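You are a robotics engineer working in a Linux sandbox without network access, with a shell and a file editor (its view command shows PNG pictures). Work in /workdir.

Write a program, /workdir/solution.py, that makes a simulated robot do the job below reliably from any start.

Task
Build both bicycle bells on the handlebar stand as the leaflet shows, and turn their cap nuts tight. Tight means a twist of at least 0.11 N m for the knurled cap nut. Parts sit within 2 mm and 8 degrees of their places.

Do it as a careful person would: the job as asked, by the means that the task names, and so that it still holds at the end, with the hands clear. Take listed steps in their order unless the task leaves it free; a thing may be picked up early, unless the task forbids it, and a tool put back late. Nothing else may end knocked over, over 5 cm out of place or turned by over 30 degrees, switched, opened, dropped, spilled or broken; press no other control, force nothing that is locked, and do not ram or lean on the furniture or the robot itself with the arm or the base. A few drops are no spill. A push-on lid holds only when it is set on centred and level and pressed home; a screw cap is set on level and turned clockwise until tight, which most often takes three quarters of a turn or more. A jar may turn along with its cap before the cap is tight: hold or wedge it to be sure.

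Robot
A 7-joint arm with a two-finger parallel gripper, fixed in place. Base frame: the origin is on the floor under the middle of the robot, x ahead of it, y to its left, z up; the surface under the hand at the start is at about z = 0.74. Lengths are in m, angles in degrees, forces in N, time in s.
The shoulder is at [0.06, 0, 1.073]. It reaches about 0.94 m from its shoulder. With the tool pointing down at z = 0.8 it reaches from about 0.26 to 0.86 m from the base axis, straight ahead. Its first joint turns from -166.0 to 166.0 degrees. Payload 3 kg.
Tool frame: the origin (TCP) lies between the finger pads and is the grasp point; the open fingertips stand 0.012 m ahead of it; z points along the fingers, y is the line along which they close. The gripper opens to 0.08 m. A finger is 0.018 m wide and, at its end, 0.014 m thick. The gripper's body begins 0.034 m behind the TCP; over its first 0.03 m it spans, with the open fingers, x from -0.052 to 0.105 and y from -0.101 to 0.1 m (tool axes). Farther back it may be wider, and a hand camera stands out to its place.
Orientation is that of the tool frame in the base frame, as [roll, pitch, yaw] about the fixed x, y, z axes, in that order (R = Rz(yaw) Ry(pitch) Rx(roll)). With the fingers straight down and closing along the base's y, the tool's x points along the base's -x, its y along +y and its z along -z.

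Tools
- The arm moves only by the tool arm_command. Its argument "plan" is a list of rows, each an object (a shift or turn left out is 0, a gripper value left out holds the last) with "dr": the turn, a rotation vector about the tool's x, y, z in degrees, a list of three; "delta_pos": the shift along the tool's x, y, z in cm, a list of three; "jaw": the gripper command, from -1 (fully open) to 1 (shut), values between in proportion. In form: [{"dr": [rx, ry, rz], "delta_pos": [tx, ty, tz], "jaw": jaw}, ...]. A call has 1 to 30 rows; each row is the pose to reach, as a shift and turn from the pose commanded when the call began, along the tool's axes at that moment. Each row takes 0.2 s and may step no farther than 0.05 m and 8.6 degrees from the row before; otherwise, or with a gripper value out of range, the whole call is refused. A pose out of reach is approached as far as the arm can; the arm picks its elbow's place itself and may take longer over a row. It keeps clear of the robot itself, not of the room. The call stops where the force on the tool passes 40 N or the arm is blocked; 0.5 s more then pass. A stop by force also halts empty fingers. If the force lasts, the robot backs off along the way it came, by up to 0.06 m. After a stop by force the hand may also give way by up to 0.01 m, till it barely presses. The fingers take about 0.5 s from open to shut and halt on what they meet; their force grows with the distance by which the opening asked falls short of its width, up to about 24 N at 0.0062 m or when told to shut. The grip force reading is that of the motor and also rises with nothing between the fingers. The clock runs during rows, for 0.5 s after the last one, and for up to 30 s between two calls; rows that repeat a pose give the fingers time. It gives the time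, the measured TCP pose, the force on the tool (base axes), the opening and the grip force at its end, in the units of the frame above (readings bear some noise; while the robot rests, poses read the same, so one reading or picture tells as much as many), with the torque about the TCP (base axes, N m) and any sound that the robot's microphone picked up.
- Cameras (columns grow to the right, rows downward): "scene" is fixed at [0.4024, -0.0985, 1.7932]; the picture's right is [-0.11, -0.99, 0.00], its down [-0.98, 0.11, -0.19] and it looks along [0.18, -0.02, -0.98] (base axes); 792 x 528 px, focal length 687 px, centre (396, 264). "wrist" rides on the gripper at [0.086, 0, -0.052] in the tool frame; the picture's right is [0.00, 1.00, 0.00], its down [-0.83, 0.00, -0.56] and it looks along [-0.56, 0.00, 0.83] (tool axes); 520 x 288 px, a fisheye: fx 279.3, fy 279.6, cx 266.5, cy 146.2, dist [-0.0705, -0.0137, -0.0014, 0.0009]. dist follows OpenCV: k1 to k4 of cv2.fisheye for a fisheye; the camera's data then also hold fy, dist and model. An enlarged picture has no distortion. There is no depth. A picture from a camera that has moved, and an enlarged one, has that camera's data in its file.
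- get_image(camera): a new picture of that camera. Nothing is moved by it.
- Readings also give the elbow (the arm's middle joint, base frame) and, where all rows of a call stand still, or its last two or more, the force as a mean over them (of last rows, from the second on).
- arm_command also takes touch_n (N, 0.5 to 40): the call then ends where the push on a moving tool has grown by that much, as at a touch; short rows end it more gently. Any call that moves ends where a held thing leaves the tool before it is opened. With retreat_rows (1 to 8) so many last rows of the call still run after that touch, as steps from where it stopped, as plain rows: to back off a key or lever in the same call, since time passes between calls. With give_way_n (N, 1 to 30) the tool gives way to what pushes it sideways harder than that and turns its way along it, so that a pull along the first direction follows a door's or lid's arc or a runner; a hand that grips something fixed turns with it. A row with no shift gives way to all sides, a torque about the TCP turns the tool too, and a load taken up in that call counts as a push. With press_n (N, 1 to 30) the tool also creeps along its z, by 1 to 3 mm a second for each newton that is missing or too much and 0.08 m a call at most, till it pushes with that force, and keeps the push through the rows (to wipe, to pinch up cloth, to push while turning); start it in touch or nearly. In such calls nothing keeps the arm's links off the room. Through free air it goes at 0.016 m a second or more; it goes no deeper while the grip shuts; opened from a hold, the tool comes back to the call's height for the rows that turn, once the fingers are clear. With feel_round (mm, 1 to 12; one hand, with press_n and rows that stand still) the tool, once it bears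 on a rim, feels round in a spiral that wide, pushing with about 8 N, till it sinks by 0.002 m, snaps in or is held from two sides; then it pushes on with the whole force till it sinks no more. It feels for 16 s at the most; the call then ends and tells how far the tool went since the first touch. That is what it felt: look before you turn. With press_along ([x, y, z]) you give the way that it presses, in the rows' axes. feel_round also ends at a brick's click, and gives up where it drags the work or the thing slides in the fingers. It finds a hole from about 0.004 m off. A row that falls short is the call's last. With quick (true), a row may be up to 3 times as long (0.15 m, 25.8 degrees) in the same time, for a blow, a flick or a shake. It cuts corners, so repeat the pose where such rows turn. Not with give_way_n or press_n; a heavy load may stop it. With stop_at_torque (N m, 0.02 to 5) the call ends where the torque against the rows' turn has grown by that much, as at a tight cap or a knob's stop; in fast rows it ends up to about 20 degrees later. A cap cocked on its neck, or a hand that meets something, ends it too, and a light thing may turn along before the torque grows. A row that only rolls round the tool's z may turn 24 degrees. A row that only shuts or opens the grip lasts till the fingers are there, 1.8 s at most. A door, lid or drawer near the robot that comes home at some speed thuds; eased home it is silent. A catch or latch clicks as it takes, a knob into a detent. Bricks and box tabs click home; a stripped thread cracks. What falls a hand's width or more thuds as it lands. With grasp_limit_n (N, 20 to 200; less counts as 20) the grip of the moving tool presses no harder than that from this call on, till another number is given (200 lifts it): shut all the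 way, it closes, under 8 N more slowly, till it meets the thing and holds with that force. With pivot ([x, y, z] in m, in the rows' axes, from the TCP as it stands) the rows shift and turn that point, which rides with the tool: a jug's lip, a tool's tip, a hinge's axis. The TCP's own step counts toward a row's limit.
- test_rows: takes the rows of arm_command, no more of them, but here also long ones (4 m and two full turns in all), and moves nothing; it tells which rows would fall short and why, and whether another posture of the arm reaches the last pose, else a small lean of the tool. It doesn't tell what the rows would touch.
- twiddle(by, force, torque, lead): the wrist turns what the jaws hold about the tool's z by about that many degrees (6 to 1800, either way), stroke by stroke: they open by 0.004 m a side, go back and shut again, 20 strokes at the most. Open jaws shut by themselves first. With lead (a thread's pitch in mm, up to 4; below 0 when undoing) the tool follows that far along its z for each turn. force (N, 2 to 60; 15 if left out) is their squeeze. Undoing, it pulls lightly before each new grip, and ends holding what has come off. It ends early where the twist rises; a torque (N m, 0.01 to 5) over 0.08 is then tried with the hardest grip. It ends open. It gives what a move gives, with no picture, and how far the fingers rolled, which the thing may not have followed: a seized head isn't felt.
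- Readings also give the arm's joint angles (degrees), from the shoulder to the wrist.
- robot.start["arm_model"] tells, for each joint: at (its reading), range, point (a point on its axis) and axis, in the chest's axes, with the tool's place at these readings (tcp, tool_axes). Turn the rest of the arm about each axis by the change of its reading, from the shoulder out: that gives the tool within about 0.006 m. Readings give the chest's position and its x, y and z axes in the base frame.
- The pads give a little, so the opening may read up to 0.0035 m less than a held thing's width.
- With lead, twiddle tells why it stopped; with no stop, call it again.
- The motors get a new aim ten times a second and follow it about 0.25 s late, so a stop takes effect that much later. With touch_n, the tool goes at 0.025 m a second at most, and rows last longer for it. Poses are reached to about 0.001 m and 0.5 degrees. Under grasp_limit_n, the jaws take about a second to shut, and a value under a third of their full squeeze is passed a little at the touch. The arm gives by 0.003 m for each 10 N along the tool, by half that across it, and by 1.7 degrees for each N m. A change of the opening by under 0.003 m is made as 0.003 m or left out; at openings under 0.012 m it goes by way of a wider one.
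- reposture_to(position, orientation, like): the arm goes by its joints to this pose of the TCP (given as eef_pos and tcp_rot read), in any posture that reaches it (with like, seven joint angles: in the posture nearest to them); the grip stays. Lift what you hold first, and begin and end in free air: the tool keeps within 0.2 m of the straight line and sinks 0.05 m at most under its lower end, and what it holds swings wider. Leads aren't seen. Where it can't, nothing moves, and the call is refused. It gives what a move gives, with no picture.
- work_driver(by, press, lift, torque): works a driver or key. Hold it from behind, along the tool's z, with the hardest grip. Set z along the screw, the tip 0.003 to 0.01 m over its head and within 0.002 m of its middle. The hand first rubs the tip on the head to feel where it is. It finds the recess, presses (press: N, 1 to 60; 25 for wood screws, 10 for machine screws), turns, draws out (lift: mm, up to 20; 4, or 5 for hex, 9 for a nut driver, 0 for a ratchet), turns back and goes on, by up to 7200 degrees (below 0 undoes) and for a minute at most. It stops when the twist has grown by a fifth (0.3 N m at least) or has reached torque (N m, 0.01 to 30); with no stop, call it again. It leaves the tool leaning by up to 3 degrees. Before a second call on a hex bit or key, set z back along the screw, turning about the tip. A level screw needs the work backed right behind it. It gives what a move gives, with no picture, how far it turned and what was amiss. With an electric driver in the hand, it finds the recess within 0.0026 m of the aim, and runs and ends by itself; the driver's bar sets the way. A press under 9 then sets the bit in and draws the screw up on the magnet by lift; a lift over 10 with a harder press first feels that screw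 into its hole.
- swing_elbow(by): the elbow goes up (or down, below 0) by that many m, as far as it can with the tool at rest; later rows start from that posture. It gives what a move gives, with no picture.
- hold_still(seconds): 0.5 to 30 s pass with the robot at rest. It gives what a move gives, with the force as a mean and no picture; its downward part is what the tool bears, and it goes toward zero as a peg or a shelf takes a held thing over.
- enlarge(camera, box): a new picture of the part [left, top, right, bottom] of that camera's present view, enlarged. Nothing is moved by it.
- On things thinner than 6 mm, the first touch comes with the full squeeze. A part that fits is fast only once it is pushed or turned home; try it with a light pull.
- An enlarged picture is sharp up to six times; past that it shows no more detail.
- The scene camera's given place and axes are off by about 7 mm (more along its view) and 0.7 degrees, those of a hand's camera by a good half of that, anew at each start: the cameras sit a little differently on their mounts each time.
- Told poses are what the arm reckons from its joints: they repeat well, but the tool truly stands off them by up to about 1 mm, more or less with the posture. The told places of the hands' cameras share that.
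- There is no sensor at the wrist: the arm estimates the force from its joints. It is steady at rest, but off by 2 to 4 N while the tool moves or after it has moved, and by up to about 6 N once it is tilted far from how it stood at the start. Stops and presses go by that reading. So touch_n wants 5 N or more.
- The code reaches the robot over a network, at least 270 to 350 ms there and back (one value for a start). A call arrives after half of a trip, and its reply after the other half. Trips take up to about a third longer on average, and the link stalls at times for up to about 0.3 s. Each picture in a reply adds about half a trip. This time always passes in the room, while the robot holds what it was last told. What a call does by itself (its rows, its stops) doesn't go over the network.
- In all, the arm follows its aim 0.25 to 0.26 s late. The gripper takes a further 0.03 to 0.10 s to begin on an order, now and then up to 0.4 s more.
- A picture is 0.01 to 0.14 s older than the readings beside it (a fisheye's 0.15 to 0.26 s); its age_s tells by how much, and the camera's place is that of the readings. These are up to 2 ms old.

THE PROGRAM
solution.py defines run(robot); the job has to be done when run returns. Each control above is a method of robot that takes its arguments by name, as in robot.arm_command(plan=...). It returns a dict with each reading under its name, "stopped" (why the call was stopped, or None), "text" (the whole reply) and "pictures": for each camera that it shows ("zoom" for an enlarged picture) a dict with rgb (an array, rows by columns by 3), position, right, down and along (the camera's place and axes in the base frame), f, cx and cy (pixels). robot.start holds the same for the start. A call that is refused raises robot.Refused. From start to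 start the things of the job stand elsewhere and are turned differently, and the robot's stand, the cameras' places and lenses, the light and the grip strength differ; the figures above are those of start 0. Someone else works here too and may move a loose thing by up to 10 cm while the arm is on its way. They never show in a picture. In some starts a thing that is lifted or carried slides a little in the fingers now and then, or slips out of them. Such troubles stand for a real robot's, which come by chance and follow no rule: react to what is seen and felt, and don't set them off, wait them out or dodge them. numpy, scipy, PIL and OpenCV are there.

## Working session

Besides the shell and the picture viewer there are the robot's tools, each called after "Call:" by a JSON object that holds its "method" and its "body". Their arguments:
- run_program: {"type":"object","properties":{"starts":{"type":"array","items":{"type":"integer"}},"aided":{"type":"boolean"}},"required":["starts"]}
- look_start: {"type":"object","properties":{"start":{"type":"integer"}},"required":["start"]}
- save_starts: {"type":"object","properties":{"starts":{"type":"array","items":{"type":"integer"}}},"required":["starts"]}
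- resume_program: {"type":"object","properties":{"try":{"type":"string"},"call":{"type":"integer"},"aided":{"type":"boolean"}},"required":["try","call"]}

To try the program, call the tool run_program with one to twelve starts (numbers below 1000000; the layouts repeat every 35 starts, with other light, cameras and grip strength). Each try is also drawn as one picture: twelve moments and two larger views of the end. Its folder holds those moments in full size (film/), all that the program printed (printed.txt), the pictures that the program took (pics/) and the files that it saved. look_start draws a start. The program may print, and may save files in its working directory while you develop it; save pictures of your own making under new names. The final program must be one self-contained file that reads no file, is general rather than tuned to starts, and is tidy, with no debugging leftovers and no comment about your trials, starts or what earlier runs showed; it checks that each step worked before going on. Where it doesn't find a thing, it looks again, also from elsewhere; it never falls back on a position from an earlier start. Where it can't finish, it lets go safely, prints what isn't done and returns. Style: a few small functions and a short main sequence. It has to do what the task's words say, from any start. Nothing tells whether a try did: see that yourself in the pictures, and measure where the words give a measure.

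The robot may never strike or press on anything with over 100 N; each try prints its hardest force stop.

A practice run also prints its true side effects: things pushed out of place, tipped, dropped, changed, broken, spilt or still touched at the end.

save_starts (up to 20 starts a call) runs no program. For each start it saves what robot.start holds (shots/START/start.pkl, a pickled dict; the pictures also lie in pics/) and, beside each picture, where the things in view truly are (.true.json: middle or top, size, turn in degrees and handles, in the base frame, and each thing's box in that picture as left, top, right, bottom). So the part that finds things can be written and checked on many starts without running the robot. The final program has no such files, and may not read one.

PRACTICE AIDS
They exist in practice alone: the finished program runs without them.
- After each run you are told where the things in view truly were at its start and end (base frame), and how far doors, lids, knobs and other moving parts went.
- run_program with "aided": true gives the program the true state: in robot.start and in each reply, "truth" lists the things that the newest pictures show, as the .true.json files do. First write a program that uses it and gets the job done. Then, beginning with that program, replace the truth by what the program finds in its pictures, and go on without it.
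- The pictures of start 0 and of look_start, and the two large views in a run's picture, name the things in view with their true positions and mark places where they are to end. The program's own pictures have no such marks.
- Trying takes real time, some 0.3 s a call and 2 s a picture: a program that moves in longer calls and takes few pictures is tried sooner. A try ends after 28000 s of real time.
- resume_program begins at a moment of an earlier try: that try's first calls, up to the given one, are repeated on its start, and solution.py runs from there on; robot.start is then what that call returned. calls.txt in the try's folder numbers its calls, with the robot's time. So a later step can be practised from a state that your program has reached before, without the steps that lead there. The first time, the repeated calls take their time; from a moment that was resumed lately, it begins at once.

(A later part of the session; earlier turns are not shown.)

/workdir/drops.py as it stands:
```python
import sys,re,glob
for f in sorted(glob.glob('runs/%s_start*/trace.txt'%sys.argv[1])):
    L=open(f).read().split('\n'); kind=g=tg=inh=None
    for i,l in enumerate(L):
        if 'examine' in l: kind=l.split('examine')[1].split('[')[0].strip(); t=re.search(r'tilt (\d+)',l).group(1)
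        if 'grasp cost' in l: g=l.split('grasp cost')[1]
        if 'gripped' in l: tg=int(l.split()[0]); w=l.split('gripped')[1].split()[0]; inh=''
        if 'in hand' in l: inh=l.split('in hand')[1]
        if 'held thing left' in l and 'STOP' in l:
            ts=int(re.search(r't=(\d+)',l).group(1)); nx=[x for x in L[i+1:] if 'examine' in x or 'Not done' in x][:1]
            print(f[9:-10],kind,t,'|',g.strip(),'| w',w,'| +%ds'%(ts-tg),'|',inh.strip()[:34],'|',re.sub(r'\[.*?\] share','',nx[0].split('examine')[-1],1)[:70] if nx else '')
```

```bash
cd /workdir && cat src/j_work.py src/h_room.py
```

```text
# ---------------------------------------------------------------- getting about and finding things

NOTHING = np.zeros((0, 3))
TOUCH = 6


class Scout:
    """Moves the hand about over the table and finds the stand and the parts."""

    def __init__(self, robot):
        self.arm = Arm(robot)
        self.eye, self.joints, self.load = Eye(self.arm), self.arm.joints, NOTHING
        self.bells = [Kind("bell", solids, {}, []) for solids in BELL_BASES]
        self.stand = self.room = self.planner = self.overviews = None

    def fixed(self):
        """The stand with all that is fitted to it, and its pose."""
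        return STAND + self.bells[0].solids + self.bells[1].solids, self.stand

    def go(self, target):
        """Goes to a pose in free air by the lowest way that is clear."""
        for floor in self.room.frame[2, 3] + np.array([0, 0.06, 0.09, 0.12, 0.15, 0.18, 0.22, 0.26, 0.32]):
            ends = [self.lifted(tool, floor) for tool in (self.arm.tool, target)]
            angles, strain = self.joints.solve(ends)
            start = self.arm.angles if ends[0] is self.arm.tool or strain[0] == np.inf else angles[0]
            if strain[1] < np.inf and self.planner.way_is_free(start, angles[1], max(self.arm.opening, 0.02), self.load):
                return ((ends[0] is self.arm.tool or self.arm.move(ends[0], 0.1)) and self.arm.travel(ends[1])
                        and (ends[1] is target or self.arm.move(target, 0.025, touch_n=2 * TOUCH)))
        print("  NO WAY to", target[:3, 3])  #D
        return False

    def lifted(self, tool, floor):
        """The pose brought up to the floor; high and far out it is also drawn in, to stay in reach."""
        if tool[2, 3] >= floor:
            return tool
        outward = (tool[:3, 3] - self.joints.shoulder) * (1, 1, 0)
        pull = np.clip(floor - self.room.frame[2, 3] - 0.15, 0, max(norm(outward) - 0.6, 0))
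        return shift(*-pull * outward / norm(outward)) @ raised(tool, floor - tool[2, 3])

    def overview(self, azimuth, radius=0.62, lean=-24):
        target = self.joints.facing(azimuth, radius, 1.09, lean)
        self.go(target) if self.planner else self.arm.travel(target)
        return self.eye.take()

    def spot_stand(self, offsets):
        """The stand's rough pose; the search begins where the scene camera points."""
        scene, level = camera_pose(self.arm.robot.start["pictures"]["scene"]), 0.74
        azimuth = bearing(scene[:3, 3] + scene[:3, 2] * (level - scene[2, 3]) / scene[2, 2] - self.joints.shoulder)
        results = []
        for offset in offsets:
            shot = self.overview(azimuth + offset)
            guess = self.joints.facing(azimuth + offset, 0.63, level + WHOLE_STAND.middle[2])[:3, 3]
            for _, where in paint_search(WHOLE_STAND, [shot], guess, [turn(Z, yaw) for yaw in range(0, 180, 5)], 0.2)[:2]:
                eye = shot.camera[:3, 3]
                middle = moved(where, WHOLE_STAND.middle)
                where = shift(*(middle - eye) * (guess - middle)[2] / (middle - eye)[2]) @ where
                for half_turn in (0, 180):
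                    start = where @ turn(Z, half_turn)
                    x, _ = fit([(shot, WHOLE_STAND.solids, ())], lambda x: [inv(shot.camera) @ start @ nudge([*x[:3], 0, 0, x[3]])],
                               [0.01, 0.01, 0.002, 0.1], (12, 8, 6, 4, 3))
                    found = start @ nudge([*x[:3], 0, 0, x[3]])
                    inside = abs(pixels(shot, moved(inv(shot.camera) @ found, WHOLE_STAND.corners)) - 260).max() < 260
                    results.append((paint_agreement(WHOLE_STAND, shot, found) - 0.3 * (not inside), found))
            print("stand", [round(float(r[0]), 2) for r in results])  #D
            if max(result[0] for result in results) > 0.5:
                break
        return max(results, key=lambda result: result[0])[1]

    def calibrate(self, stand):
        """Fits the camera's mount and the stand's pose to pictures of both bell plates and of the fingers."""
        azimuth, shots, finger_shots = bearing(stand[:3, 3] - self.joints.shoulder), [], []
        for bell, yaws in zip(BELLS, ((-75, 0, 75), (100, 25, -50))):
            for yaw, opening in zip(yaws, (0.024, 0.044, 0.064)):
                middle = moved(stand @ bell, 0.02 * Z)
                self.arm.travel(shift(*middle + 0.075 * Z) @ turn(Z, azimuth + yaw) @ DOWN)
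                self.arm.set_jaws(opening)
                shots.append(self.eye.take(middle, 0.1))
                if bell is BELLS[0]:
                    finger_shots.append(self.eye.take(self.arm.tool[:3, 3], opening + 0.035))
        self.eye.average_told_mount()
        for shot in shots + finger_shots:
            shot.locate(self.eye)
        mount = mount_by_fingers(finger_shots, self.eye.told_mount)
        results = [mount_by_stand(shots, finger_shots, mount, where) for where in (stand, stand @ turn(Z, 180))]
        print("calibration", [round(float(r[0]), 2) for r in results])  #D
        share, self.eye.mount, self.stand = max(results, key=lambda result: result[0])
        return share

    def set_up(self):
        """Finds the stand and maps the table around it."""
        self.planner = None
        if not any(self.calibrate(self.spot_stand(offsets)) > 0.43 for offsets in ((0, -16, 16, -32, 32), (8, -8, 24, -24))):
            return False
        self.room = Room(shift(*self.joints.shoulder[:2], self.stand[2, 3]) @ turn(Z, bearing(self.stand[:3, 3] - self.joints.shoulder)))
        self.room.build(*self.fixed())
        self.arm.move(raised(self.arm.tool, 0.06))
        self.survey()
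        self.planner = Planner(self.joints, self.room)
        return True

    def survey(self, offset=0, radius=0.6):
        self.arm.set_jaws(FULLY_OPEN)
        middle = bearing(self.room.frame[:3, 0])
        sweep = np.arange(-36, 37, 12) * (1 if bearing(self.arm.tool[:3, 3] - self.joints.shoulder) < middle else -1)
        self.overviews = [self.overview(middle + offset + azimuth, radius, lean).without(*self.fixed())
                          for azimuth, lean in zip(sweep, itertools.cycle((-8, -32)))]
        self.room.survey(self.overviews)

    def sightings(self, kind):
        """Places where the survey may show such a part, the likeliest first."""
        def likeness(spot):
            shot = min(self.overviews, key=lambda shot: angle(spot - shot.camera[:3, 3], shot.camera[:3, 2] - Z))
            return paint_agreement(kind, shot, paint_search(kind, [shot], spot, orientations(kind)[::3], 0.02)[0][1])
        return sorted(self.room.sightings(kind)[:8], key=likeness, reverse=True)[:4]

    def examine(self, kind, guess):
        """Looks closely for a part near the guess. Returns its pose, or None."""
        for _ in range(3):
            shots = [self.eye.take(guess, kind.size + 0.07)
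                     for view in self.planner.viewpoints(guess, kind.size, self.eye.mount, self.arm.tool) if self.go(view)]
            if len(shots) < 2:
                return None
            near = [self.fixed()] if self.room.built[self.room.window(guess, 50)].any() else []
            found = find_pose(kind, [shot.beside(*self.fixed()) for shot in shots], guess, self.room, near)
            middle = moved(found.where, kind.middle)
            say(self, "examine", kind.name, guess, "share %.2f agree %.2f tilt %.0f" % (found.share, found.agreement, tilt(found.where)), middle, "R %.1f" % found.rating)  #D
            if found.agreement < 0.25 or found.share < 0.1 or abs(middle - guess).max() > 0.07:
                return None
            if norm(middle - guess) < (0.025 if found.rating > RECOGNISED else 0.008):
                break
            guess = middle
        if found.rating < RECOGNISED:
            return None
        self.room.carve([shot.without(*self.fixed()) for shot in shots], self.room.window(guess, 75), (kind.solids, found.where))
        self.room.refresh()
        return found.where

    def guesses(self, kind, hints):
        """Where to look for a part: the hints, the survey's sightings, then on the stand and in surveys from elsewhere."""
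        yield from hints
        yield from self.sightings(kind)[:2]
        for count, view in enumerate(((0, 0.6), (6, 0.64), (-6, 0.5))):
            self.survey(*view)
            yield from self.sightings(kind)
            if count == 0:
                spots = [(x, y, 0.02) for x in (-0.08, -0.027, 0.027, 0.08) for y in (-0.03, 0.03)] + [bell[:3, 3] + 0.01 * Z for bell in BELLS]
                yield from moved(self.stand, spots)

    def find(self, kind, hints):
        return next((where for where in (self.examine(kind, guess) for guess in self.guesses(kind, hints)) if where is not None), None)
# ---------------------------------------------------------------- what stands on the table

BOARD, STAND_FOOT = 10 * MM, 15.5 * MM


def grow(image, reach):
    return cv2.dilate(image, cv2.getStructuringElement(cv2.MORPH_ELLIPSE, (2 * reach + 1,) * 2))


def large_patches(mask, cells):
    _, patches, sizes, _ = cv2.connectedComponentsWithStats(cv2.morphologyEx(np.uint8(mask), cv2.MORPH_OPEN, np.ones((9, 9))))
    return (sizes[:, cv2.CC_STAT_AREA] > cells)[patches] & (patches > 0)


def depth_inside(mask):
    """How far each cell is from the mask's border."""
    return cv2.distanceTransform(np.uint8(mask), cv2.DIST_L2, 3) * MM


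class Room:
    """Maps of the table, a cell to the millimetre; rows run away from the robot. Heights count from the table's top."""

    def __init__(self, frame):
        self.foot, self.frame, self.shape = frame[:3, 3], frame @ shift(0.25, -0.75), (850, 1500)
        self.loose, self.bulky, self.built = np.zeros((3, *self.shape), np.float32)

    def cells(self, points):
        local = moved(inv(self.frame), points)
        return tuple(np.clip(np.rint(local[..., k] / MM), 0, self.shape[k] - 1).astype(np.int32) for k in (0, 1))

    def point(self, row, column, height=0.0):
        return moved(self.frame, np.stack(np.broadcast_arrays(row * MM, column * MM, height), axis=-1))

    def window(self, point, reach):
        return tuple(slice(max(int(cell) - reach, 0), min(int(cell) + reach, size)) for cell, size in zip(self.cells(point), self.shape))

    def project(self, shot, labels, height, window):
        """A picture's labels as they fall on the level at that height."""
        rows, columns = window
        to_camera = inv(shot.camera) @ self.frame @ shift(rows.start * MM, columns.start * MM, height)
        lens = np.array([[shot.focal, 0, shot.centre[0]], [0, shot.focal, shot.centre[1]], [0, 0, 1]])
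        return cv2.warpPerspective(labels, lens @ (to_camera[:3, [1, 0, 3]] * (MM, MM, 1)), (columns.stop - columns.start, rows.stop - rows.start),
                                   flags=cv2.INTER_NEAREST | cv2.WARP_INVERSE_MAP, borderValue=UNSEEN)

    def carve(self, shots, window, without=((), np.eye(4))):
        """Renews the heights of loose things: a spot is taken if no picture shows the table or a board behind it."""
        labels = [np.where(shot.silhouette(*without, 1.2 * MM), UNSEEN, cv2.medianBlur(shot.labels, 5 if shot.focal > 500 else 3))
                  .astype(np.uint8) for shot in shots]
        taken, maybe = np.zeros((2, *self.loose[window].shape), np.float32)
        for height in np.array([1, 4, 7, 10, 13, 16, 20, 24, 28, 33]) * MM:
            seen = np.array([self.project(shot, label, height, window) for shot, label in zip(shots, labels)])
            if height < BOARD + MM:
                free = (seen == TABLE).any(axis=0)
                shown = np.any([(view != UNSEEN) > grow(np.uint8(view == WOOD), 2) for view in seen], axis=0)
            else:
                free, shown = ((seen == TABLE) | (seen == WOOD)).any(axis=0), (seen != UNSEEN).sum(axis=0) >= 2
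            maybe[~free], taken[shown & ~free] = height, height
        views = np.sum([self.project(shot, shot.labels, 0.0, window) != UNSEEN for shot in shots], axis=0)
        self.loose[window] = np.maximum(taken, np.minimum(self.loose[window], maybe) * (views < 2))

    def survey(self, shots):
        """Renews all maps from wide pictures. Cloth counts as a low mound, and all beyond the table top as a slope."""
        whole = tuple(slice(0, size) for size in self.shape)
        seen = np.array([self.project(shot, shot.labels, 0.0, whole) for shot in shots])
        self.table = (seen == TABLE).any(axis=0)
        cloth = ndimage.binary_fill_holes(large_patches(np.isin(seen, (ORANGE, RED)).any(axis=0) & ~self.table, 7000))
        top = ndimage.binary_fill_holes(large_patches(self.table | (seen == WOOD).any(axis=0) | cloth | (self.built > 0), 100000))
        rows, columns = np.indices(self.shape)
        far = norm(self.point(rows, columns) - self.foot, axis=2) > 0.62
        self.bulky = np.maximum(np.minimum(3 * depth_inside(~top & far), 0.6), np.minimum(0.6 * depth_inside(cloth), 0.05))
        self.loose[:] = 0
        self.carve(shots, whole)
        self.loose *= top & ~cloth
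        wood = seen == WOOD
        seen = np.array([self.project(shot, shot.labels, BOARD, whole) for shot in shots])
        boards = large_patches((wood & (seen == WOOD)).any(axis=0) & ~self.table & ~cloth, 5000)
        for border in cv2.findContours(np.uint8(boards), cv2.RETR_EXTERNAL, cv2.CHAIN_APPROX_SIMPLE)[0]:
            rectangle_cells = cv2.fillConvexPoly(np.zeros(self.shape, np.uint8), np.int32(16 * cv2.boxPoints(cv2.minAreaRect(border))), 1, shift=4)
            self.bulky = np.maximum(self.bulky, BOARD * (rectangle_cells & ~self.table))
        seen = seen[:, ::2, ::2]
        inner = (depth_inside(top) > 0.025) & (depth_inside(~cloth) > 0.006)
        share = inner[::2, ::2] / np.maximum((seen != UNSEEN).sum(axis=0), 1)
        self.paints = {paint: np.float32((seen == paint).sum(axis=0) * share) for paint in (PALE, DARK, BLUE, RED, YELLOW)}
        self.refresh()

    def build(self, solids, where):
        """Renews the heights of the stand and of what is fitted to it."""
        self.built[:] = 0
        for corners in sorted((moved(where, solid.corners) for solid in solids), key=lambda corners: corners[:, 2].max()):
            cv2.fillConvexPoly(self.built, cv2.convexHull(np.stack(self.cells(corners)[::-1], axis=1)), corners[:, 2].max() - self.foot[2])
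        self.refresh()

    def refresh(self):
        heights = np.maximum(np.maximum(self.loose, self.bulky), self.built)
        self.heights = {reach: grow(heights, reach) for reach in (1, 5, 10)}

    def gaps(self, points, reach=1):
        """How far points are above whatever is under them, or within so many millimetres of that."""
        return points[..., 2] - self.frame[2, 3] - self.heights[reach][self.cells(points)]

    def hovering(self, kind, where):
        """How far a part is above the nearest of the levels that it may rest on."""
        corners = moved(where, kind.corners)
        levels = np.r_[0, BOARD, STAND_FOOT * self.built[self.cells(corners)].any(), self.built[self.cells(corners)]]
        return min(corners[:, 2].min() - self.foot[2] - levels, key=abs)

    def settled(self, kind, where):
        gap = self.hovering(kind, where)
        return raised(where, -gap) if abs(gap) < 3.5 * MM else where

    def sightings(self, kind):
        """Places where the paints are as they would be with such a part, the likeliest first."""
        reach = int(0.3 * kind.size / MM) + 2
        disc = np.float32(cv2.getStructuringElement(cv2.MORPH_ELLIPSE, (2 * reach + 1,) * 2)) * 4
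        areas = {paint: cv2.filter2D(share, -1, disc) for paint, share in self.paints.items()}
        likeness = 1 - sum(abs(area - kind.paints.get(paint, 0)) for paint, area in areas.items()) / (
            sum(areas.values()) + sum(kind.paints.values()))
        density = cv2.GaussianBlur(sum(self.paints[paint] for paint in kind.paints), (0, 0), reach / 2.5)
        rows, columns = np.nonzero((density == grow(density, reach)) & (likeness > 0.25))
        order = np.argsort(-likeness[rows, columns])
        return list(self.point(2 * rows[order], 2 * columns[order], BOARD))

    def forget(self, point, reach):
        """Strikes the paints around a point off the survey."""
        for share in self.paints.values():
            cv2.circle(share, tuple(int(cell) // 2 for cell in self.cells(point)[::-1]), int(reach / MM / 2), 0, -1)
```

```bash
cd /workdir && grep -n "" runs/017_start61/trace.txt | sed -n 30,110p | cut -c1-200; python drops.py 017
```

```text
30: 175 #31   off [0.1 0.1 0.5]
31: 179 #32  bell share 0.67 [-0.2 -0.1  0. ]
32: 179 #32  seated share 0.68 [ 0.2 -0.2  0.4] [ 0.2 -0.3 -0.1]
33: 196 #34 examine gear [0.466 0.511 0.75 ] share 0.56 agree 0.80 tilt 0 [0.466 0.508 0.754] R 4.0
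34: 196 #34  grasp cost 0.8 own 0.7 True w 20 lean 0 pitch 0 [-0.  0. 10.]
35: 212 #35  pre-grasp share 0.63 agree 0.81 [ 0.   0.  -0.2]
36: 216 #35  down miss [-0.5 -0.2 -0.3] F [0.1 0.4 1.5]
37: 218 #35  gripped 18.5 F [0.1 0.5 1.5]
38: 220 #36  in hand share 0.53 [0.  0.1 0.6] [-0.9  0.2 -0.3]
39: 220 #36  seating cost 0.1
40: 231 #37  in hand share 0.54 [ 0.  -0.1 -0. ] [0.3 0.1 0.3]
41: 231 #38  bell share 0.62 [ 0.6 -0.2  0.2]
42: 236 #38  insert miss [-0.1 -0.1 -0.2] F [1.1 0.9 5.4] False
43: 236 #38   off [ 0.  -0.1 -0.2]
44: 236 #39  in hand share 0.51 [ 0.1  0.1 -0.1] [-0.8  0.4 -0.2]
45: 236 #39   off [-0.2 -0.1 -0.2]
46: 240 #40  bell share 0.61 [-0.3  0.1 -0.3]
47: 240 #40  seated share 0.40 [ 0.1 -0.1  0.1] [ 0.8 -0.3  4.2]
48: 255 #42 examine gear [0.569 0.562 0.75 ] share 0.54 agree 0.80 tilt 33 [0.57  0.563 0.744] R 3.9
49: 255 #42  grasp cost 6.0 own 1.6 True w 20 lean 10 pitch 24 [ 7. -0. 10.]
50: 266 #43  pre-grasp share 0.58 agree 0.85 [-0.3  0.1 -0. ]
51: 270 #43  down miss [ 0.5 -0.7  0.1] F [0.9 0.  1.2]
52: 272 #43  gripped 18.5 F [1.7 1.5 1.1]
53: 274 #44  in hand share 0.49 [ 0.5 -0.2 -0.1] [ 0.8 -0.4  1.3]
54: 274 #44  seating cost 4.4
55:  STOP t=277 stopped in row 5: the held thing left the tool; the commanded pose is now the measured one
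56: 327 #60 examine gear [0.525 0.371 0.759] share 0.16 agree 0.34 tilt 104 [0.553 0.385 0.779] R 1.0
57: 339 #62 examine gear [0.553 0.385 0.779] share 0.09 agree 0.51 tilt 150 [0.556 0.384 0.769] R 0.8
58: 362 #64 examine gear [0.541 0.429 0.759] share 0.17 agree 0.36 tilt 109 [0.559 0.403 0.779] R 1.1
59: 375 #66 examine gear [0.559 0.403 0.779] share 0.12 agree 0.34 tilt 132 [0.558 0.395 0.761] R 1.0
60: 393 #68 examine gear [0.558 0.395 0.761] share 0.23 agree -0.01 tilt 92 [0.554 0.383 0.79 ] R 0.5
61: 411 #70 examine gear [0.577 0.357 0.759] share 0.18 agree 0.35 tilt 107 [0.561 0.385 0.779] R 1.2
62: 418 #72 examine gear [0.561 0.385 0.779] share 0.40 agree -0.16 tilt 99 [0.553 0.383 0.789] R 0.9
63: 440 #74 examine gear [0.592 0.415 0.759] share 0.35 agree 0.77 tilt 103 [0.574 0.399 0.791] R 1.9
64: 460 #76 examine gear [0.574 0.399 0.791] share 0.24 agree 0.36 tilt 48 [0.566 0.386 0.808] R 1.5
65: 475 #78 examine gear [0.566 0.386 0.808] share 0.49 agree 0.37 tilt 149 [0.564 0.391 0.804] R 2.2
66: 475 #78  grasp cost 45.3 own 25.3 False w 24 lean 36 pitch 125 rough
67: 491 #79  pre-grasp share 0.47 agree 0.04 [ 0.4 -0.9  0.3]
68: 494 #79  down miss [-0.6  1.   6.1] F [1.4 0.8 1.4]
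69: 513 #81 examine gear [0.564 0.391 0.804] share 0.17 agree 0.32 tilt 36 [0.564 0.388 0.81 ] R 1.5
70: 542 #90 examine gear [0.525 0.371 0.759] share 0.19 agree 0.58 tilt 110 [0.55  0.386 0.781] R 1.4
71: 563 #92 examine gear [0.55  0.386 0.781] share 0.12 agree 0.16 tilt 147 [0.562 0.38  0.777] R 0.7
72: 588 #94 examine gear [0.541 0.429 0.759] share 0.17 agree 0.42 tilt 101 [0.557 0.403 0.78 ] R 1.0
73: 602 #96 examine gear [0.557 0.403 0.78 ] share 0.00 agree -0.02 tilt 68 [0.562 0.392 0.788] R 1.3
74: 619 #98 examine gear [0.577 0.357 0.759] share 0.17 agree 0.34 tilt 113 [0.561 0.385 0.779] R 1.2
75: 635 #100 examine gear [0.561 0.385 0.779] share 0.19 agree -0.09 tilt 73 [0.547 0.405 0.768] R 0.9
76: 643 #102 examine gear [0.592 0.415 0.759] share 0.19 agree 0.45 tilt 106 [0.561 0.402 0.78 ] R 1.4
77: 665 #104 examine gear [0.561 0.402 0.78 ] share 0.00 agree -0.16 tilt 119 [0.573 0.394 0.795] R 1.0
78: 683 #106 examine gear [0.629 0.343 0.759] share 0.00 agree 0.35 tilt 60 [0.611 0.369 0.724] R 0.2
79: 698 #108 examine gear [0.644 0.401 0.759] share 0.10 agree 0.21 tilt 150 [0.664 0.375 0.778] R 0.8
80: 718 #110 examine gear [0.68  0.329 0.759] share 0.13 agree 0.51 tilt 114 [0.663 0.35  0.787] R 0.9
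81: 734 #112 examine gear [0.663 0.35  0.787] share 0.28 agree 0.12 tilt 129 [0.661 0.363 0.779] R 1.0
82: 750 #114 examine gear [0.696 0.387 0.759] share 0.00 agree -0.03 tilt 180 [0.683 0.356 0.743] R 0.3
83: 760 #116 examine gear [0.557 0.393 0.817] share 0.18 agree 0.18 tilt 168 [0.557 0.385 0.815] R 1.7
84: 769 #118 examine gear [0.664 0.365 0.817] share 0.15 agree -0.26 tilt 10 [0.679 0.348 0.803] R 0.7
85:Not done: gear of the right bell, striker of the left bell, striker of the right bell, spacer of the left bell, spacer of the right bell, red dome of the left bell, brass dome of the right bell, ca
86:end t=817 cpu 125 shots 133
start47 spacer 0 | 1.6 own 0.8 True w 12 lean 0 pitch 0 [ 0. -0.  9.] | w 10.9 | +8s | share 0.84 [-0.  -0.  -0.3] [ 0.   |  spacer  0.66 agree 0.85 tilt 3 [0.5   0.444 0.743] R 4.2
start52 thumb lever 0 | 9.5 own 2.5 False w 55 lean 0 pitch 0 [-0.  0. 11.] | w 53.9 | +3s |  |  thumb lever  0.67 agree 0.93 tilt 89 [0.446 0.388 0.746] R 3.5
start52 thumb lever 90 | 18.3 own 2.0 False w 57 lean 12 pitch 78 rough | w 55.6 | +9s | share 0.69 [ 0.  -0.9 -0.1] [ 0.4  |  thumb lever  0.18 agree -0.03 tilt 35 [0.355 0.543 0.759] R 0.7
start52 striker 0 | 0.6 own 0.4 True w 12 lean 0 pitch 0 [-0. -0. 10.] | w 10.9 | +7s | share 0.76 [ 0.  -0.1 -0. ] [-0.2  |  striker  0.62 agree 0.83 tilt 0 [0.465 0.441 0.744] R 3.9
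start52 striker 0 | 11.9 own 1.9 False w 44 lean 0 pitch 0 rough | w 42.7 | +8s | share 0.65 [-0.  -0.  -0.5] [ 0.1  |  striker  0.13 agree 0.10 tilt 110 [0.813 0.189 0.758] R 0.7
start52 striker 1 | 0.6 own 0.4 True w 12 lean 1 pitch 0 [-0.  0. 10.] | w 10.9 | +8s | share 0.74 [-0.   0.   0.1] [-0.6  |  striker  0.54 agree 0.88 tilt 180 [0.498 0.425 0.743] R 3.2
start52 cap nut 1 | 7.8 own 0.7 False w 15 lean 3 pitch 4 [4. 0. 9.] | w 14.0 | +2s |  |  cap nut  0.51 agree 0.70 tilt 179 [0.671 0.212 0.745] R 3.6
start58 striker 0 | 0.6 own 0.4 True w 12 lean 0 pitch 0 [ 0.  0. 10.] | w 11.0 | +9s | share 0.70 [-0.   0.1 -0.8] [-0.4  |  striker  0.65 agree 0.78 tilt 1 [0.312 0.599 0.755] R 4.0
start61 gear 33 | 6.0 own 1.6 True w 20 lean 10 pitch 24 [ 7. -0. 10.] | w 18.5 | +5s | share 0.49 [ 0.5 -0.2 -0.1] [ 0.8  |  gear  0.16 agree 0.34 tilt 104 [0.553 0.385 0.779] R 1.0
start67 cap nut 1 | 0.7 own 0.6 True w 15 lean 1 pitch 0 [0. 0. 9.] | w 14.1 | +8s | share 0.74 [-0.  -0.  -0.4] [-0.1  |  cap nut  0.62 agree 0.75 tilt 0 [ 0.59  -0.214  0.745] R 4.0
start68 spacer 1 | 1.2 own 1.1 True w 12 lean 1 pitch 0 [4. 0. 9.] | w 10.6 | +10s | share 0.85 [-0.  -0.1  0.1] [ 0.2  |  spacer  0.66 agree 0.88 tilt 0 [0.473 0.542 0.753] R 4.3
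start68 red dome 2 | 0.3 own 0.3 True w 58 lean 2 pitch 0 [-0.  0.  8.] | w 57.0 | +5s | share 0.57 [-0.  -0.   0.3] [-0.2  |  red dome  0.50 agree 0.91 tilt 2 [0.755 0.245 0.763] R 2.9/workdir/drops.py:11: DeprecationWarning: 'count' is passed as positional argument
  print(f[9:-10],kind,t,'|',g.strip(),'| w',w,'| +%ds'%(ts-tg),'|',inh.strip()[:34],'|',re.sub(r'\[.*?\] share','',nx[0].split('examine')[-1],1)[:70] if nx else '')
```

View /workdir/runs/017_start61/film.png

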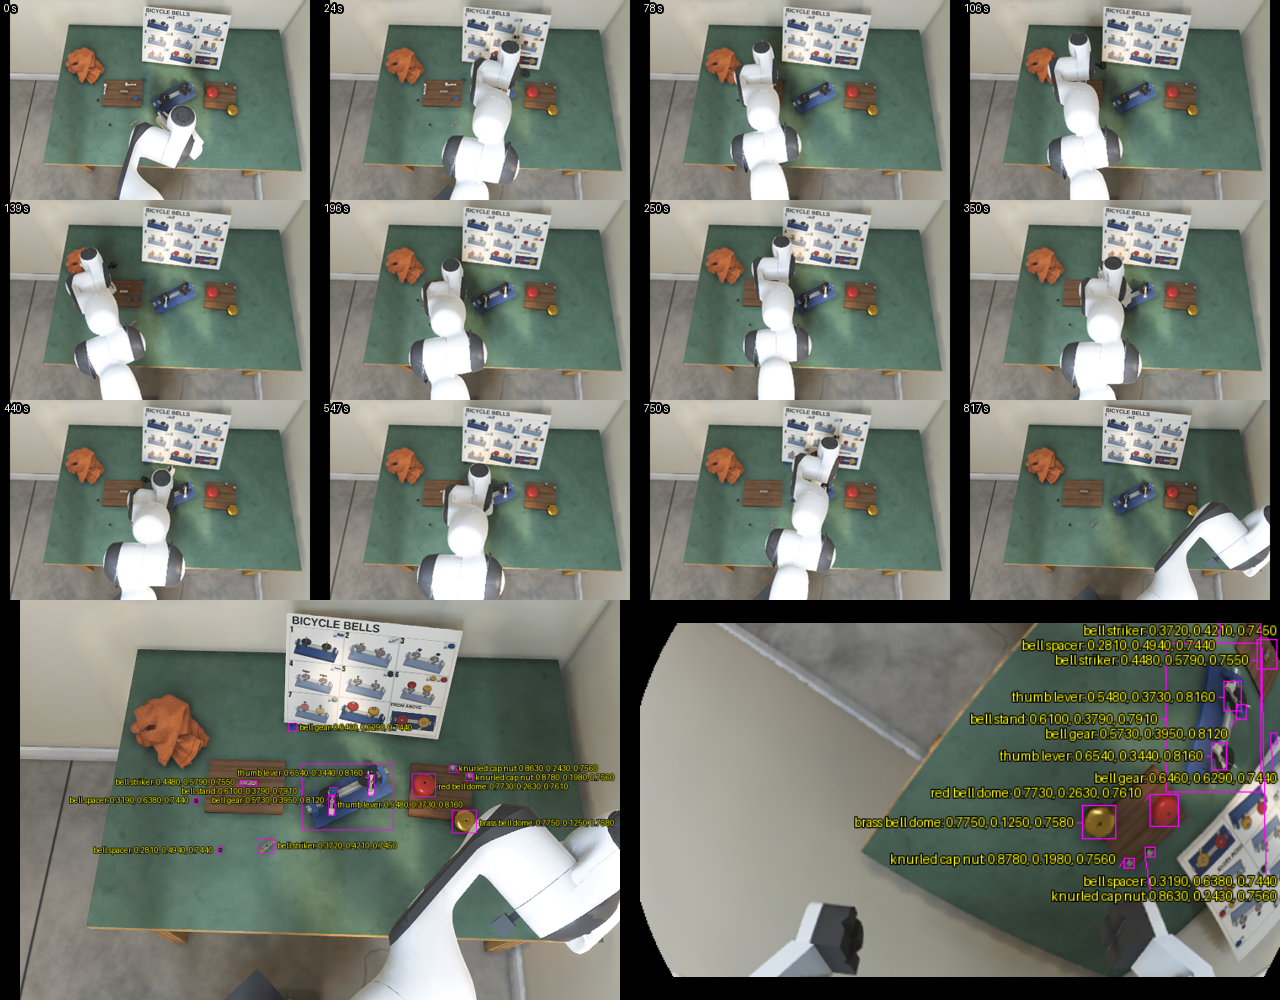

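```bash
cd /workdir && export OMP_NUM_THREADS=1 OPENBLAS_NUM_THREADS=1 && python odd.py 017 48 52 67 62 64 66 68 54 58 | cut -c1-170 | head -130
```

```text
s48 picks 14 drops 0 nuts  400.0 990.0 1070.0 190.0R 52.0R| 400.0 1000.0 770.0R 200.0| ['end t=2082 cpu 201 shots 243']
    696 #101 examine spacer [0.609 0.4 0.759] share 0.12 agree 0.72 tilt 42 [0.573 0.392 0.771] R 1.2
    733 #105 examine spacer [0.53 0.388 0.759] share 0.06 agree 0.40 tilt 26 [0.534 0.386 0.802] R 0.5
    753 #107 examine spacer [0.581 0.356 0.759] share 0.14 agree 0.71 tilt 44 [0.579 0.388 0.777] R 1.4
    788 #111 examine spacer [0.501 0.342 0.759] share 0.40 agree 0.43 tilt 62 [0.503 0.303 0.77 ] R 1.5
    816 #113 examine spacer [0.503 0.303 0.77 ] share 0.07 agree 0.81 tilt 90 [0.5 0.307 0.781] R 1.1
    832 #115 examine spacer [0.552 0.31 0.759] share 0.19 agree 0.73 tilt 50 [0.514 0.298 0.771] R 1.4
    847 #117 examine spacer [0.514 0.298 0.771] share 0.22 agree 0.29 tilt 5 [0.52 0.296 0.781] R 0.9
    888 #120 pre-grasp share 0.16 agree -0.02 [ 0.4 -0.5 -0. ] <spacer
    915 #124 examine spacer [0.29 0.797 0.749] share 0.25 agree 0.21 tilt 54 [0.28 0.766 0.763] R 0.8
    NO WAY to [0.4776 0.3528 0.8395] <spacer
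   1042 #144 examine spacer [0.609 0.4 0.759] share 0.18 agree 0.63 tilt 31 [0.574 0.391 0.772] R 1.2
   1052 #146 examine spacer [0.574 0.391 0.772] share 0.39 agree 0.00 tilt 66 [0.57 0.377 0.813] R 1.6
   1072 #148 examine spacer [0.53 0.388 0.759] share 0.04 agree 0.21 tilt 89 [0.538 0.39 0.798] R 0.3
   1092 #150 examine spacer [0.581 0.356 0.759] share 0.19 agree 0.78 tilt 32 [0.578 0.392 0.773] R 1.5
   1128 #154 examine spacer [0.501 0.342 0.759] share 0.65 agree 0.32 tilt 69 [0.504 0.303 0.773] R 2.2
   1142 #156 examine spacer [0.504 0.303 0.773] share 0.12 agree 0.82 tilt 18 [0.496 0.306 0.784] R 1.3
   1166 #160 examine spacer [0.552 0.31 0.759] share 0.18 agree 0.77 tilt 60 [0.516 0.298 0.773] R 1.4
   1186 #162 examine spacer [0.516 0.298 0.773] share 0.14 agree 0.21 tilt 17 [0.521 0.296 0.776] R 0.5
   1203 #164 examine spacer [0.473 0.297 0.759] share 0.18 agree 0.40 tilt 63 [0.502 0.307 0.777] R 0.9
   1225 #166 examine spacer [0.502 0.307 0.777] share 0.11 agree 0.74 tilt 69 [0.502 0.307 0.781] R 1.2
   1236 #168 examine spacer [0.523 0.265 0.759] share 0.13 agree 0.81 tilt 58 [0.52 0.293 0.778] R 1.3
s52 picks 27 drops 6 nuts  400.0 1000.0 785.0R 200.0| 400.0 1170.0 583.0R 200.0| ['end t=2394 cpu 316 shots 294']
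    397 #57 examine thumb lever [0.341 0.69 0.757] share 0.33 agree 0.51 tilt 44 [0.338 0.697 0.75 ] R 1.9
    410 #59 examine thumb lever [0.338 0.697 0.75 ] share 0.36 agree 0.39 tilt 16 [0.343 0.696 0.756] R 1.8
    424 #61 examine thumb lever [0.335 0.704 0.75 ] share 0.31 agree 0.61 tilt 49 [0.34 0.698 0.75 ] R 1.7
    475 #72 examine thumb lever [0.334 0.708 0.75 ] share 0.32 agree 0.57 tilt 40 [0.338 0.696 0.753] R 1.8
    505 #75 pre-grasp share 0.49 agree -0.17 [ 0.5 -0.4 0.3] <thumb lever
    512 #76 in hand share 0.27 [0.1 0.3 0.4] [-2.4 0.5 1.3] <thumb lever
   1107 #168 examine striker [0.595 0.231 0.76 ] share 0.00 agree 0.37 tilt 45 [0.547 0.222 0.74 ] R 1.1
   1123 #170 examine striker [0.535 0.227 0.76 ] share 0.00 agree 0.30 tilt 41 [0.616 0.26 0.701] R 0.3
   1146 #172 examine striker [0.591 0.284 0.76 ] share 0.21 agree 0.26 tilt 104 [0.573 0.256 0.785] R 1.0
   1170 #174 examine striker [0.573 0.256 0.785] share 0.07 agree 0.58 tilt 172 [0.573 0.213 0.795] R 0.8
   1189 #176 examine striker [0.531 0.28 0.76 ] share 0.13 agree 0.39 tilt 103 [0.554 0.255 0.784] R 0.9
   1208 #178 examine striker [0.554 0.255 0.784] share 0.22 agree 0.26 tilt 166 [0.55 0.237 0.796] R 0.8
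   1249 #182 examine striker [0.587 0.338 0.76 ] share 0.12 agree 0.43 tilt 49 [0.564 0.369 0.777] R 0.9
   1282 #186 examine striker [0.527 0.334 0.76 ] share 0.19 agree 0.27 tilt 109 [0.544 0.362 0.787] R 0.9
   1312 #190 examine striker [0.583 0.391 0.76 ] share 0.00 agree 0.40 tilt 38 [0.5 0.363 0.702] R 0.3
   1330 #192 examine striker [0.523 0.387 0.76 ] share 0.11 agree 0.49 tilt 53 [0.569 0.408 0.766] R 0.9
   1347 #194 examine striker [0.569 0.408 0.766] share 0.00 agree -0.17 tilt 74 [0.537 0.403 0.75 ] R 1.6
   1363 #196 examine striker [0.563 0.254 0.817] share 0.18 agree 0.14 tilt 20 [0.556 0.254 0.828] R 1.3
   1376 #198 examine striker [0.555 0.364 0.817] share 0.20 agree 0.33 tilt 106 [0.559 0.413 0.76 ] R 1.1
   1394 #200 examine striker [0.559 0.413 0.76 ] share 0.07 agree 0.53 tilt 17 [0.559 0.394 0.762] R 0.9
s54 picks 13 drops 0 nuts  400.0 793.0 1100.0 60.0R 200.0| 400.0 990.0 770.0R 200.0| ['end t=1173 cpu 114 shots 117']
s58 picks 14 drops 1 nuts  400.0 990.0 770.0R 200.0| 400.0 1000.0 760.0R 79.0R| ['end t=1265 cpu 130 shots 134']
    611 #90 in hand share 0.72 [ 0.1 -0. 3.6] [0.3 0.3 0.4] <spacer
s62 picks 12 drops 0 nuts  400.0 990.0 770.0R 101.0R| 400.0 1000.0 900.0 273.0R 200.0| ['end t=1305 cpu 117 shots 128']
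s64 picks 13 drops 0 nuts  400.0 980.0 900.0 99.0R 200.0| 400.0 980.0 900.0 53.0R 200.0| ['end t=1126 cpu 112 shots 117']
s66 picks 14 drops 0 nuts  400.0 980.0 900.0 46.0R 200.0| 400.0 1170.0 597.0R 200.0| ['end t=1246 cpu 128 shots 132']
s67 picks 14 drops 1 nuts  400.0 1170.0 616.0R 200.0| 400.0 1000.0 721.0 2.0R 200.0| ['end t=1852 cpu 190 shots 225']
    310 #52 pre-grasp share 0.01 agree -0.56 [0.2 0.2 0.2] <striker
    423 #68 examine striker [ 0.929 -0.226 0.749] share 0.13 agree 0.37 tilt 156 [ 0.929 -0.205 0.767] R 0.7
    667 #109 examine spacer [ 0.679 -0.367 0.749] share 0.32 agree -0.01 tilt 48 [ 0.704 -0.367 0.747] R 1.7
    713 #115 examine spacer [ 0.661 -0.122 0.759] share 0.17 agree 0.24 tilt 73 [ 0.683 -0.144 0.78 ] R 0.8
    728 #117 examine spacer [ 0.655 -0.182 0.759] share 0.18 agree 0.52 tilt 30 [ 0.692 -0.168 0.774] R 0.9
    736 #119 examine spacer [ 0.692 -0.168 0.774] share 0.13 agree 0.76 tilt 42 [ 0.685 -0.162 0.774] R 1.3
    785 #125 examine spacer [ 0.601 -0.177 0.759] share 0.17 agree 0.70 tilt 82 [ 0.579 -0.152 0.776] R 1.3
    794 #127 examine spacer [ 0.579 -0.152 0.776] share 0.17 agree 0.69 tilt 60 [ 0.575 -0.149 0.766] R 1.2
    801 #129 examine spacer [ 0.575 -0.149 0.766] share 0.41 agree 0.76 tilt 64 [ 0.58 -0.145 0.762] R 1.9
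    813 #131 examine spacer [ 0.554 -0.112 0.759] share 0.30 agree 0.78 tilt 30 [ 0.576 -0.139 0.776] R 1.9
    859 #135 examine spacer [ 0.549 -0.172 0.759] share 0.13 agree 0.77 tilt 30 [ 0.575 -0.158 0.78 ] R 1.2
    906 #141 examine spacer [ 0.576 -0.145 0.816] share 0.34 agree -0.05 tilt 63 [ 0.561 -0.144 0.818] R 1.5
    946 #150 examine spacer [ 0.704 -0.105 0.749] share 0.12 agree 0.64 tilt 16 [ 0.691 -0.146 0.771] R 0.9
    970 #152 examine spacer [ 0.691 -0.146 0.771] share 0.14 agree 0.36 tilt 88 [ 0.707 -0.159 0.753] R 0.9
    996 #154 examine spacer [ 0.707 -0.159 0.753] share 0.23 agree 0.32 tilt 43 [ 0.692 -0.154 0.769] R 1.0
   1011 #156 examine spacer [ 0.68 -0.363 0.749] share 0.27 agree -0.02 tilt 81 [ 0.704 -0.368 0.747] R 1.6
   1031 #158 examine spacer [ 0.599 -0.096 0.749] share 0.11 agree 0.86 tilt 21 [ 0.583 -0.129 0.779] R 1.0
s68 picks 15 drops 2 nuts  400.0 1160.0 616.0R 200.0| 400.0 990.0 771.0R 200.0| ['end t=1228 cpu 128 shots 139']
```

```bash
cd /workdir && grep -n -B14 -A14 "STOP t=234" runs/017_start65/trace.txt | cut -c1-200; grep -n -B8 -A8 "STOP t=1127" runs/017_start47/trace.txt | cut -c1-200
```

```text
28- 177 #30   off [-0.2  0.1  0.1]
29- 177 #31  in hand share 0.71 [0. 0. 0.] [-0.4  0.4  0. ]
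30- 177 #31   off [ 0.   0.2 -0.2]
31- 182 #32  bell share 0.71 [ 0.1  0.2 -0.2]
32- 182 #32  seated share 0.79 [-0.   0.1 -0.2] [0.1 0.2 0.2]
33- 196 #34 examine gear [0.47  0.238 0.749] share 0.54 agree 0.81 tilt 1 [0.47  0.238 0.743] R 4.1
34- 196 #34  grasp cost 1.0 own 0.8 True w 20 lean 1 pitch 0 [-0.  0. 10.]
35- 212 #35  pre-grasp share 0.64 agree 0.82 [ 0.1 -0.1 -0. ]
36- 216 #35  down miss [-0.2  0.1 -0.1] F [-0.7 -2.2  1.1]
37- 217 #35  gripped 17.9 F [-0.6 -0.3  1.1]
38- 220 #36  in hand share 0.56 [-0.  -0.1 -0.4] [-0.2  0.3 -0.3]
39- 220 #36  seating cost 0.2
40- 228 #37  in hand share 0.53 [ 0.   0.2 -0.1] [-1.1  0.7  0.3]
41- 228 #38  bell share 0.64 [ 0.  -0.3  0.1]
42:  STOP t=234 stopped in row 8: the force on the tool passed its limit at 40 N (the readings are from after the stop); the commanded pose is now the measured one
43- 234 #38  insert miss [-0.   0.3  1.1] F [ 1.1 -0.8  1.8] True
44- 234 #38   off [-0.1 -0.2  1.1]
45- 234 #39  in hand share 0.48 [ 0.  0. -0.] [ 0.2 -0.2 -0.3]
46- 234 #39   off [-0.4 -0.1  0.9]
47- 238 #40  bell share 0.64 [-0.2 -0.1  0.1]
48- 238 #40  seated share 0.47 [ 0.1 -0.1  0.6] [ 0.  -0.1  6.2]
49- 252 #42 examine gear [0.648 0.222 0.749] share 0.61 agree 0.80 tilt 1 [0.646 0.222 0.753] R 4.3
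50- 252 #42  grasp cost 0.9 own 0.7 True w 20 lean 1 pitch 0 [ 0. -0. 10.]
51- 263 #43  pre-grasp share 0.65 agree 0.81 [ 0.1  0.  -0.1]
52- 266 #43  down miss [ 0.2 -0.2 -0. ] F [-0.2 -1.4  1.2]
53- 268 #43  gripped 18.3 F [-0.4 -1.4  1.4]
54- 270 #44  in hand share 0.53 [ 0. -0.  0.] [-0.2 -0.3  4.5]
55- 270 #44  seating cost 0.2
56- 279 #45  in hand share 0.54 [ 0. -0. -0.] [-0.1  0.1  0.1]
192- 979 #122  in hand share 0.76 [-0.1  0.   0. ] [ 0.1 -0.1 -0.1]
193- 979 #123  bell share 0.48 [ 0.2 -0.6 -0. ]
194- 983 #123  insert miss [-0.1 -0.1  0.5] F [-0.7 -0.2  1. ] True
195- 983 #123   off [-0.2 -0.1  0.5]
196- 983 #124  in hand share 0.81 [-0.1  0.   0. ] [-0.1 -0.7 -1. ]
197- 983 #124   off [-0.  -0.1  0.5]
198-1011 #124  twiddle 400 0.13 400.0 None z 45.1
199-1072 #124  twiddle 1300 0.13 990.0 None z 41.1
200:  STOP t=1127 the force on the tool passed its limit at 40 N (the readings are from after the stop); the commanded pose is now the measured one
201-1127 #124  twiddle 1300 0.13 720.0 the force on the tool passed its limit at 40 N (the readings are from after the stop); the commanded pose is now the measured one z 42.5
202-  STOP t=1180 the twist at the wrist rose to the torque asked for
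203-1180 #124  twiddle 600 0.13 271.0 the twist at the wrist rose to the torque asked for z 42.0
204-1192 #124  twiddle 200 0.2 200.0 None z 43.3
205-1196 #125  bell share 0.48 [-0.4 -0.  -0.2]
206-1196 #125  seated share 0.70 [ 0.2 -0.1 -0.3] [ 0.  -0.5  0.8]
207-end t=1199 cpu 116 shots 126
```

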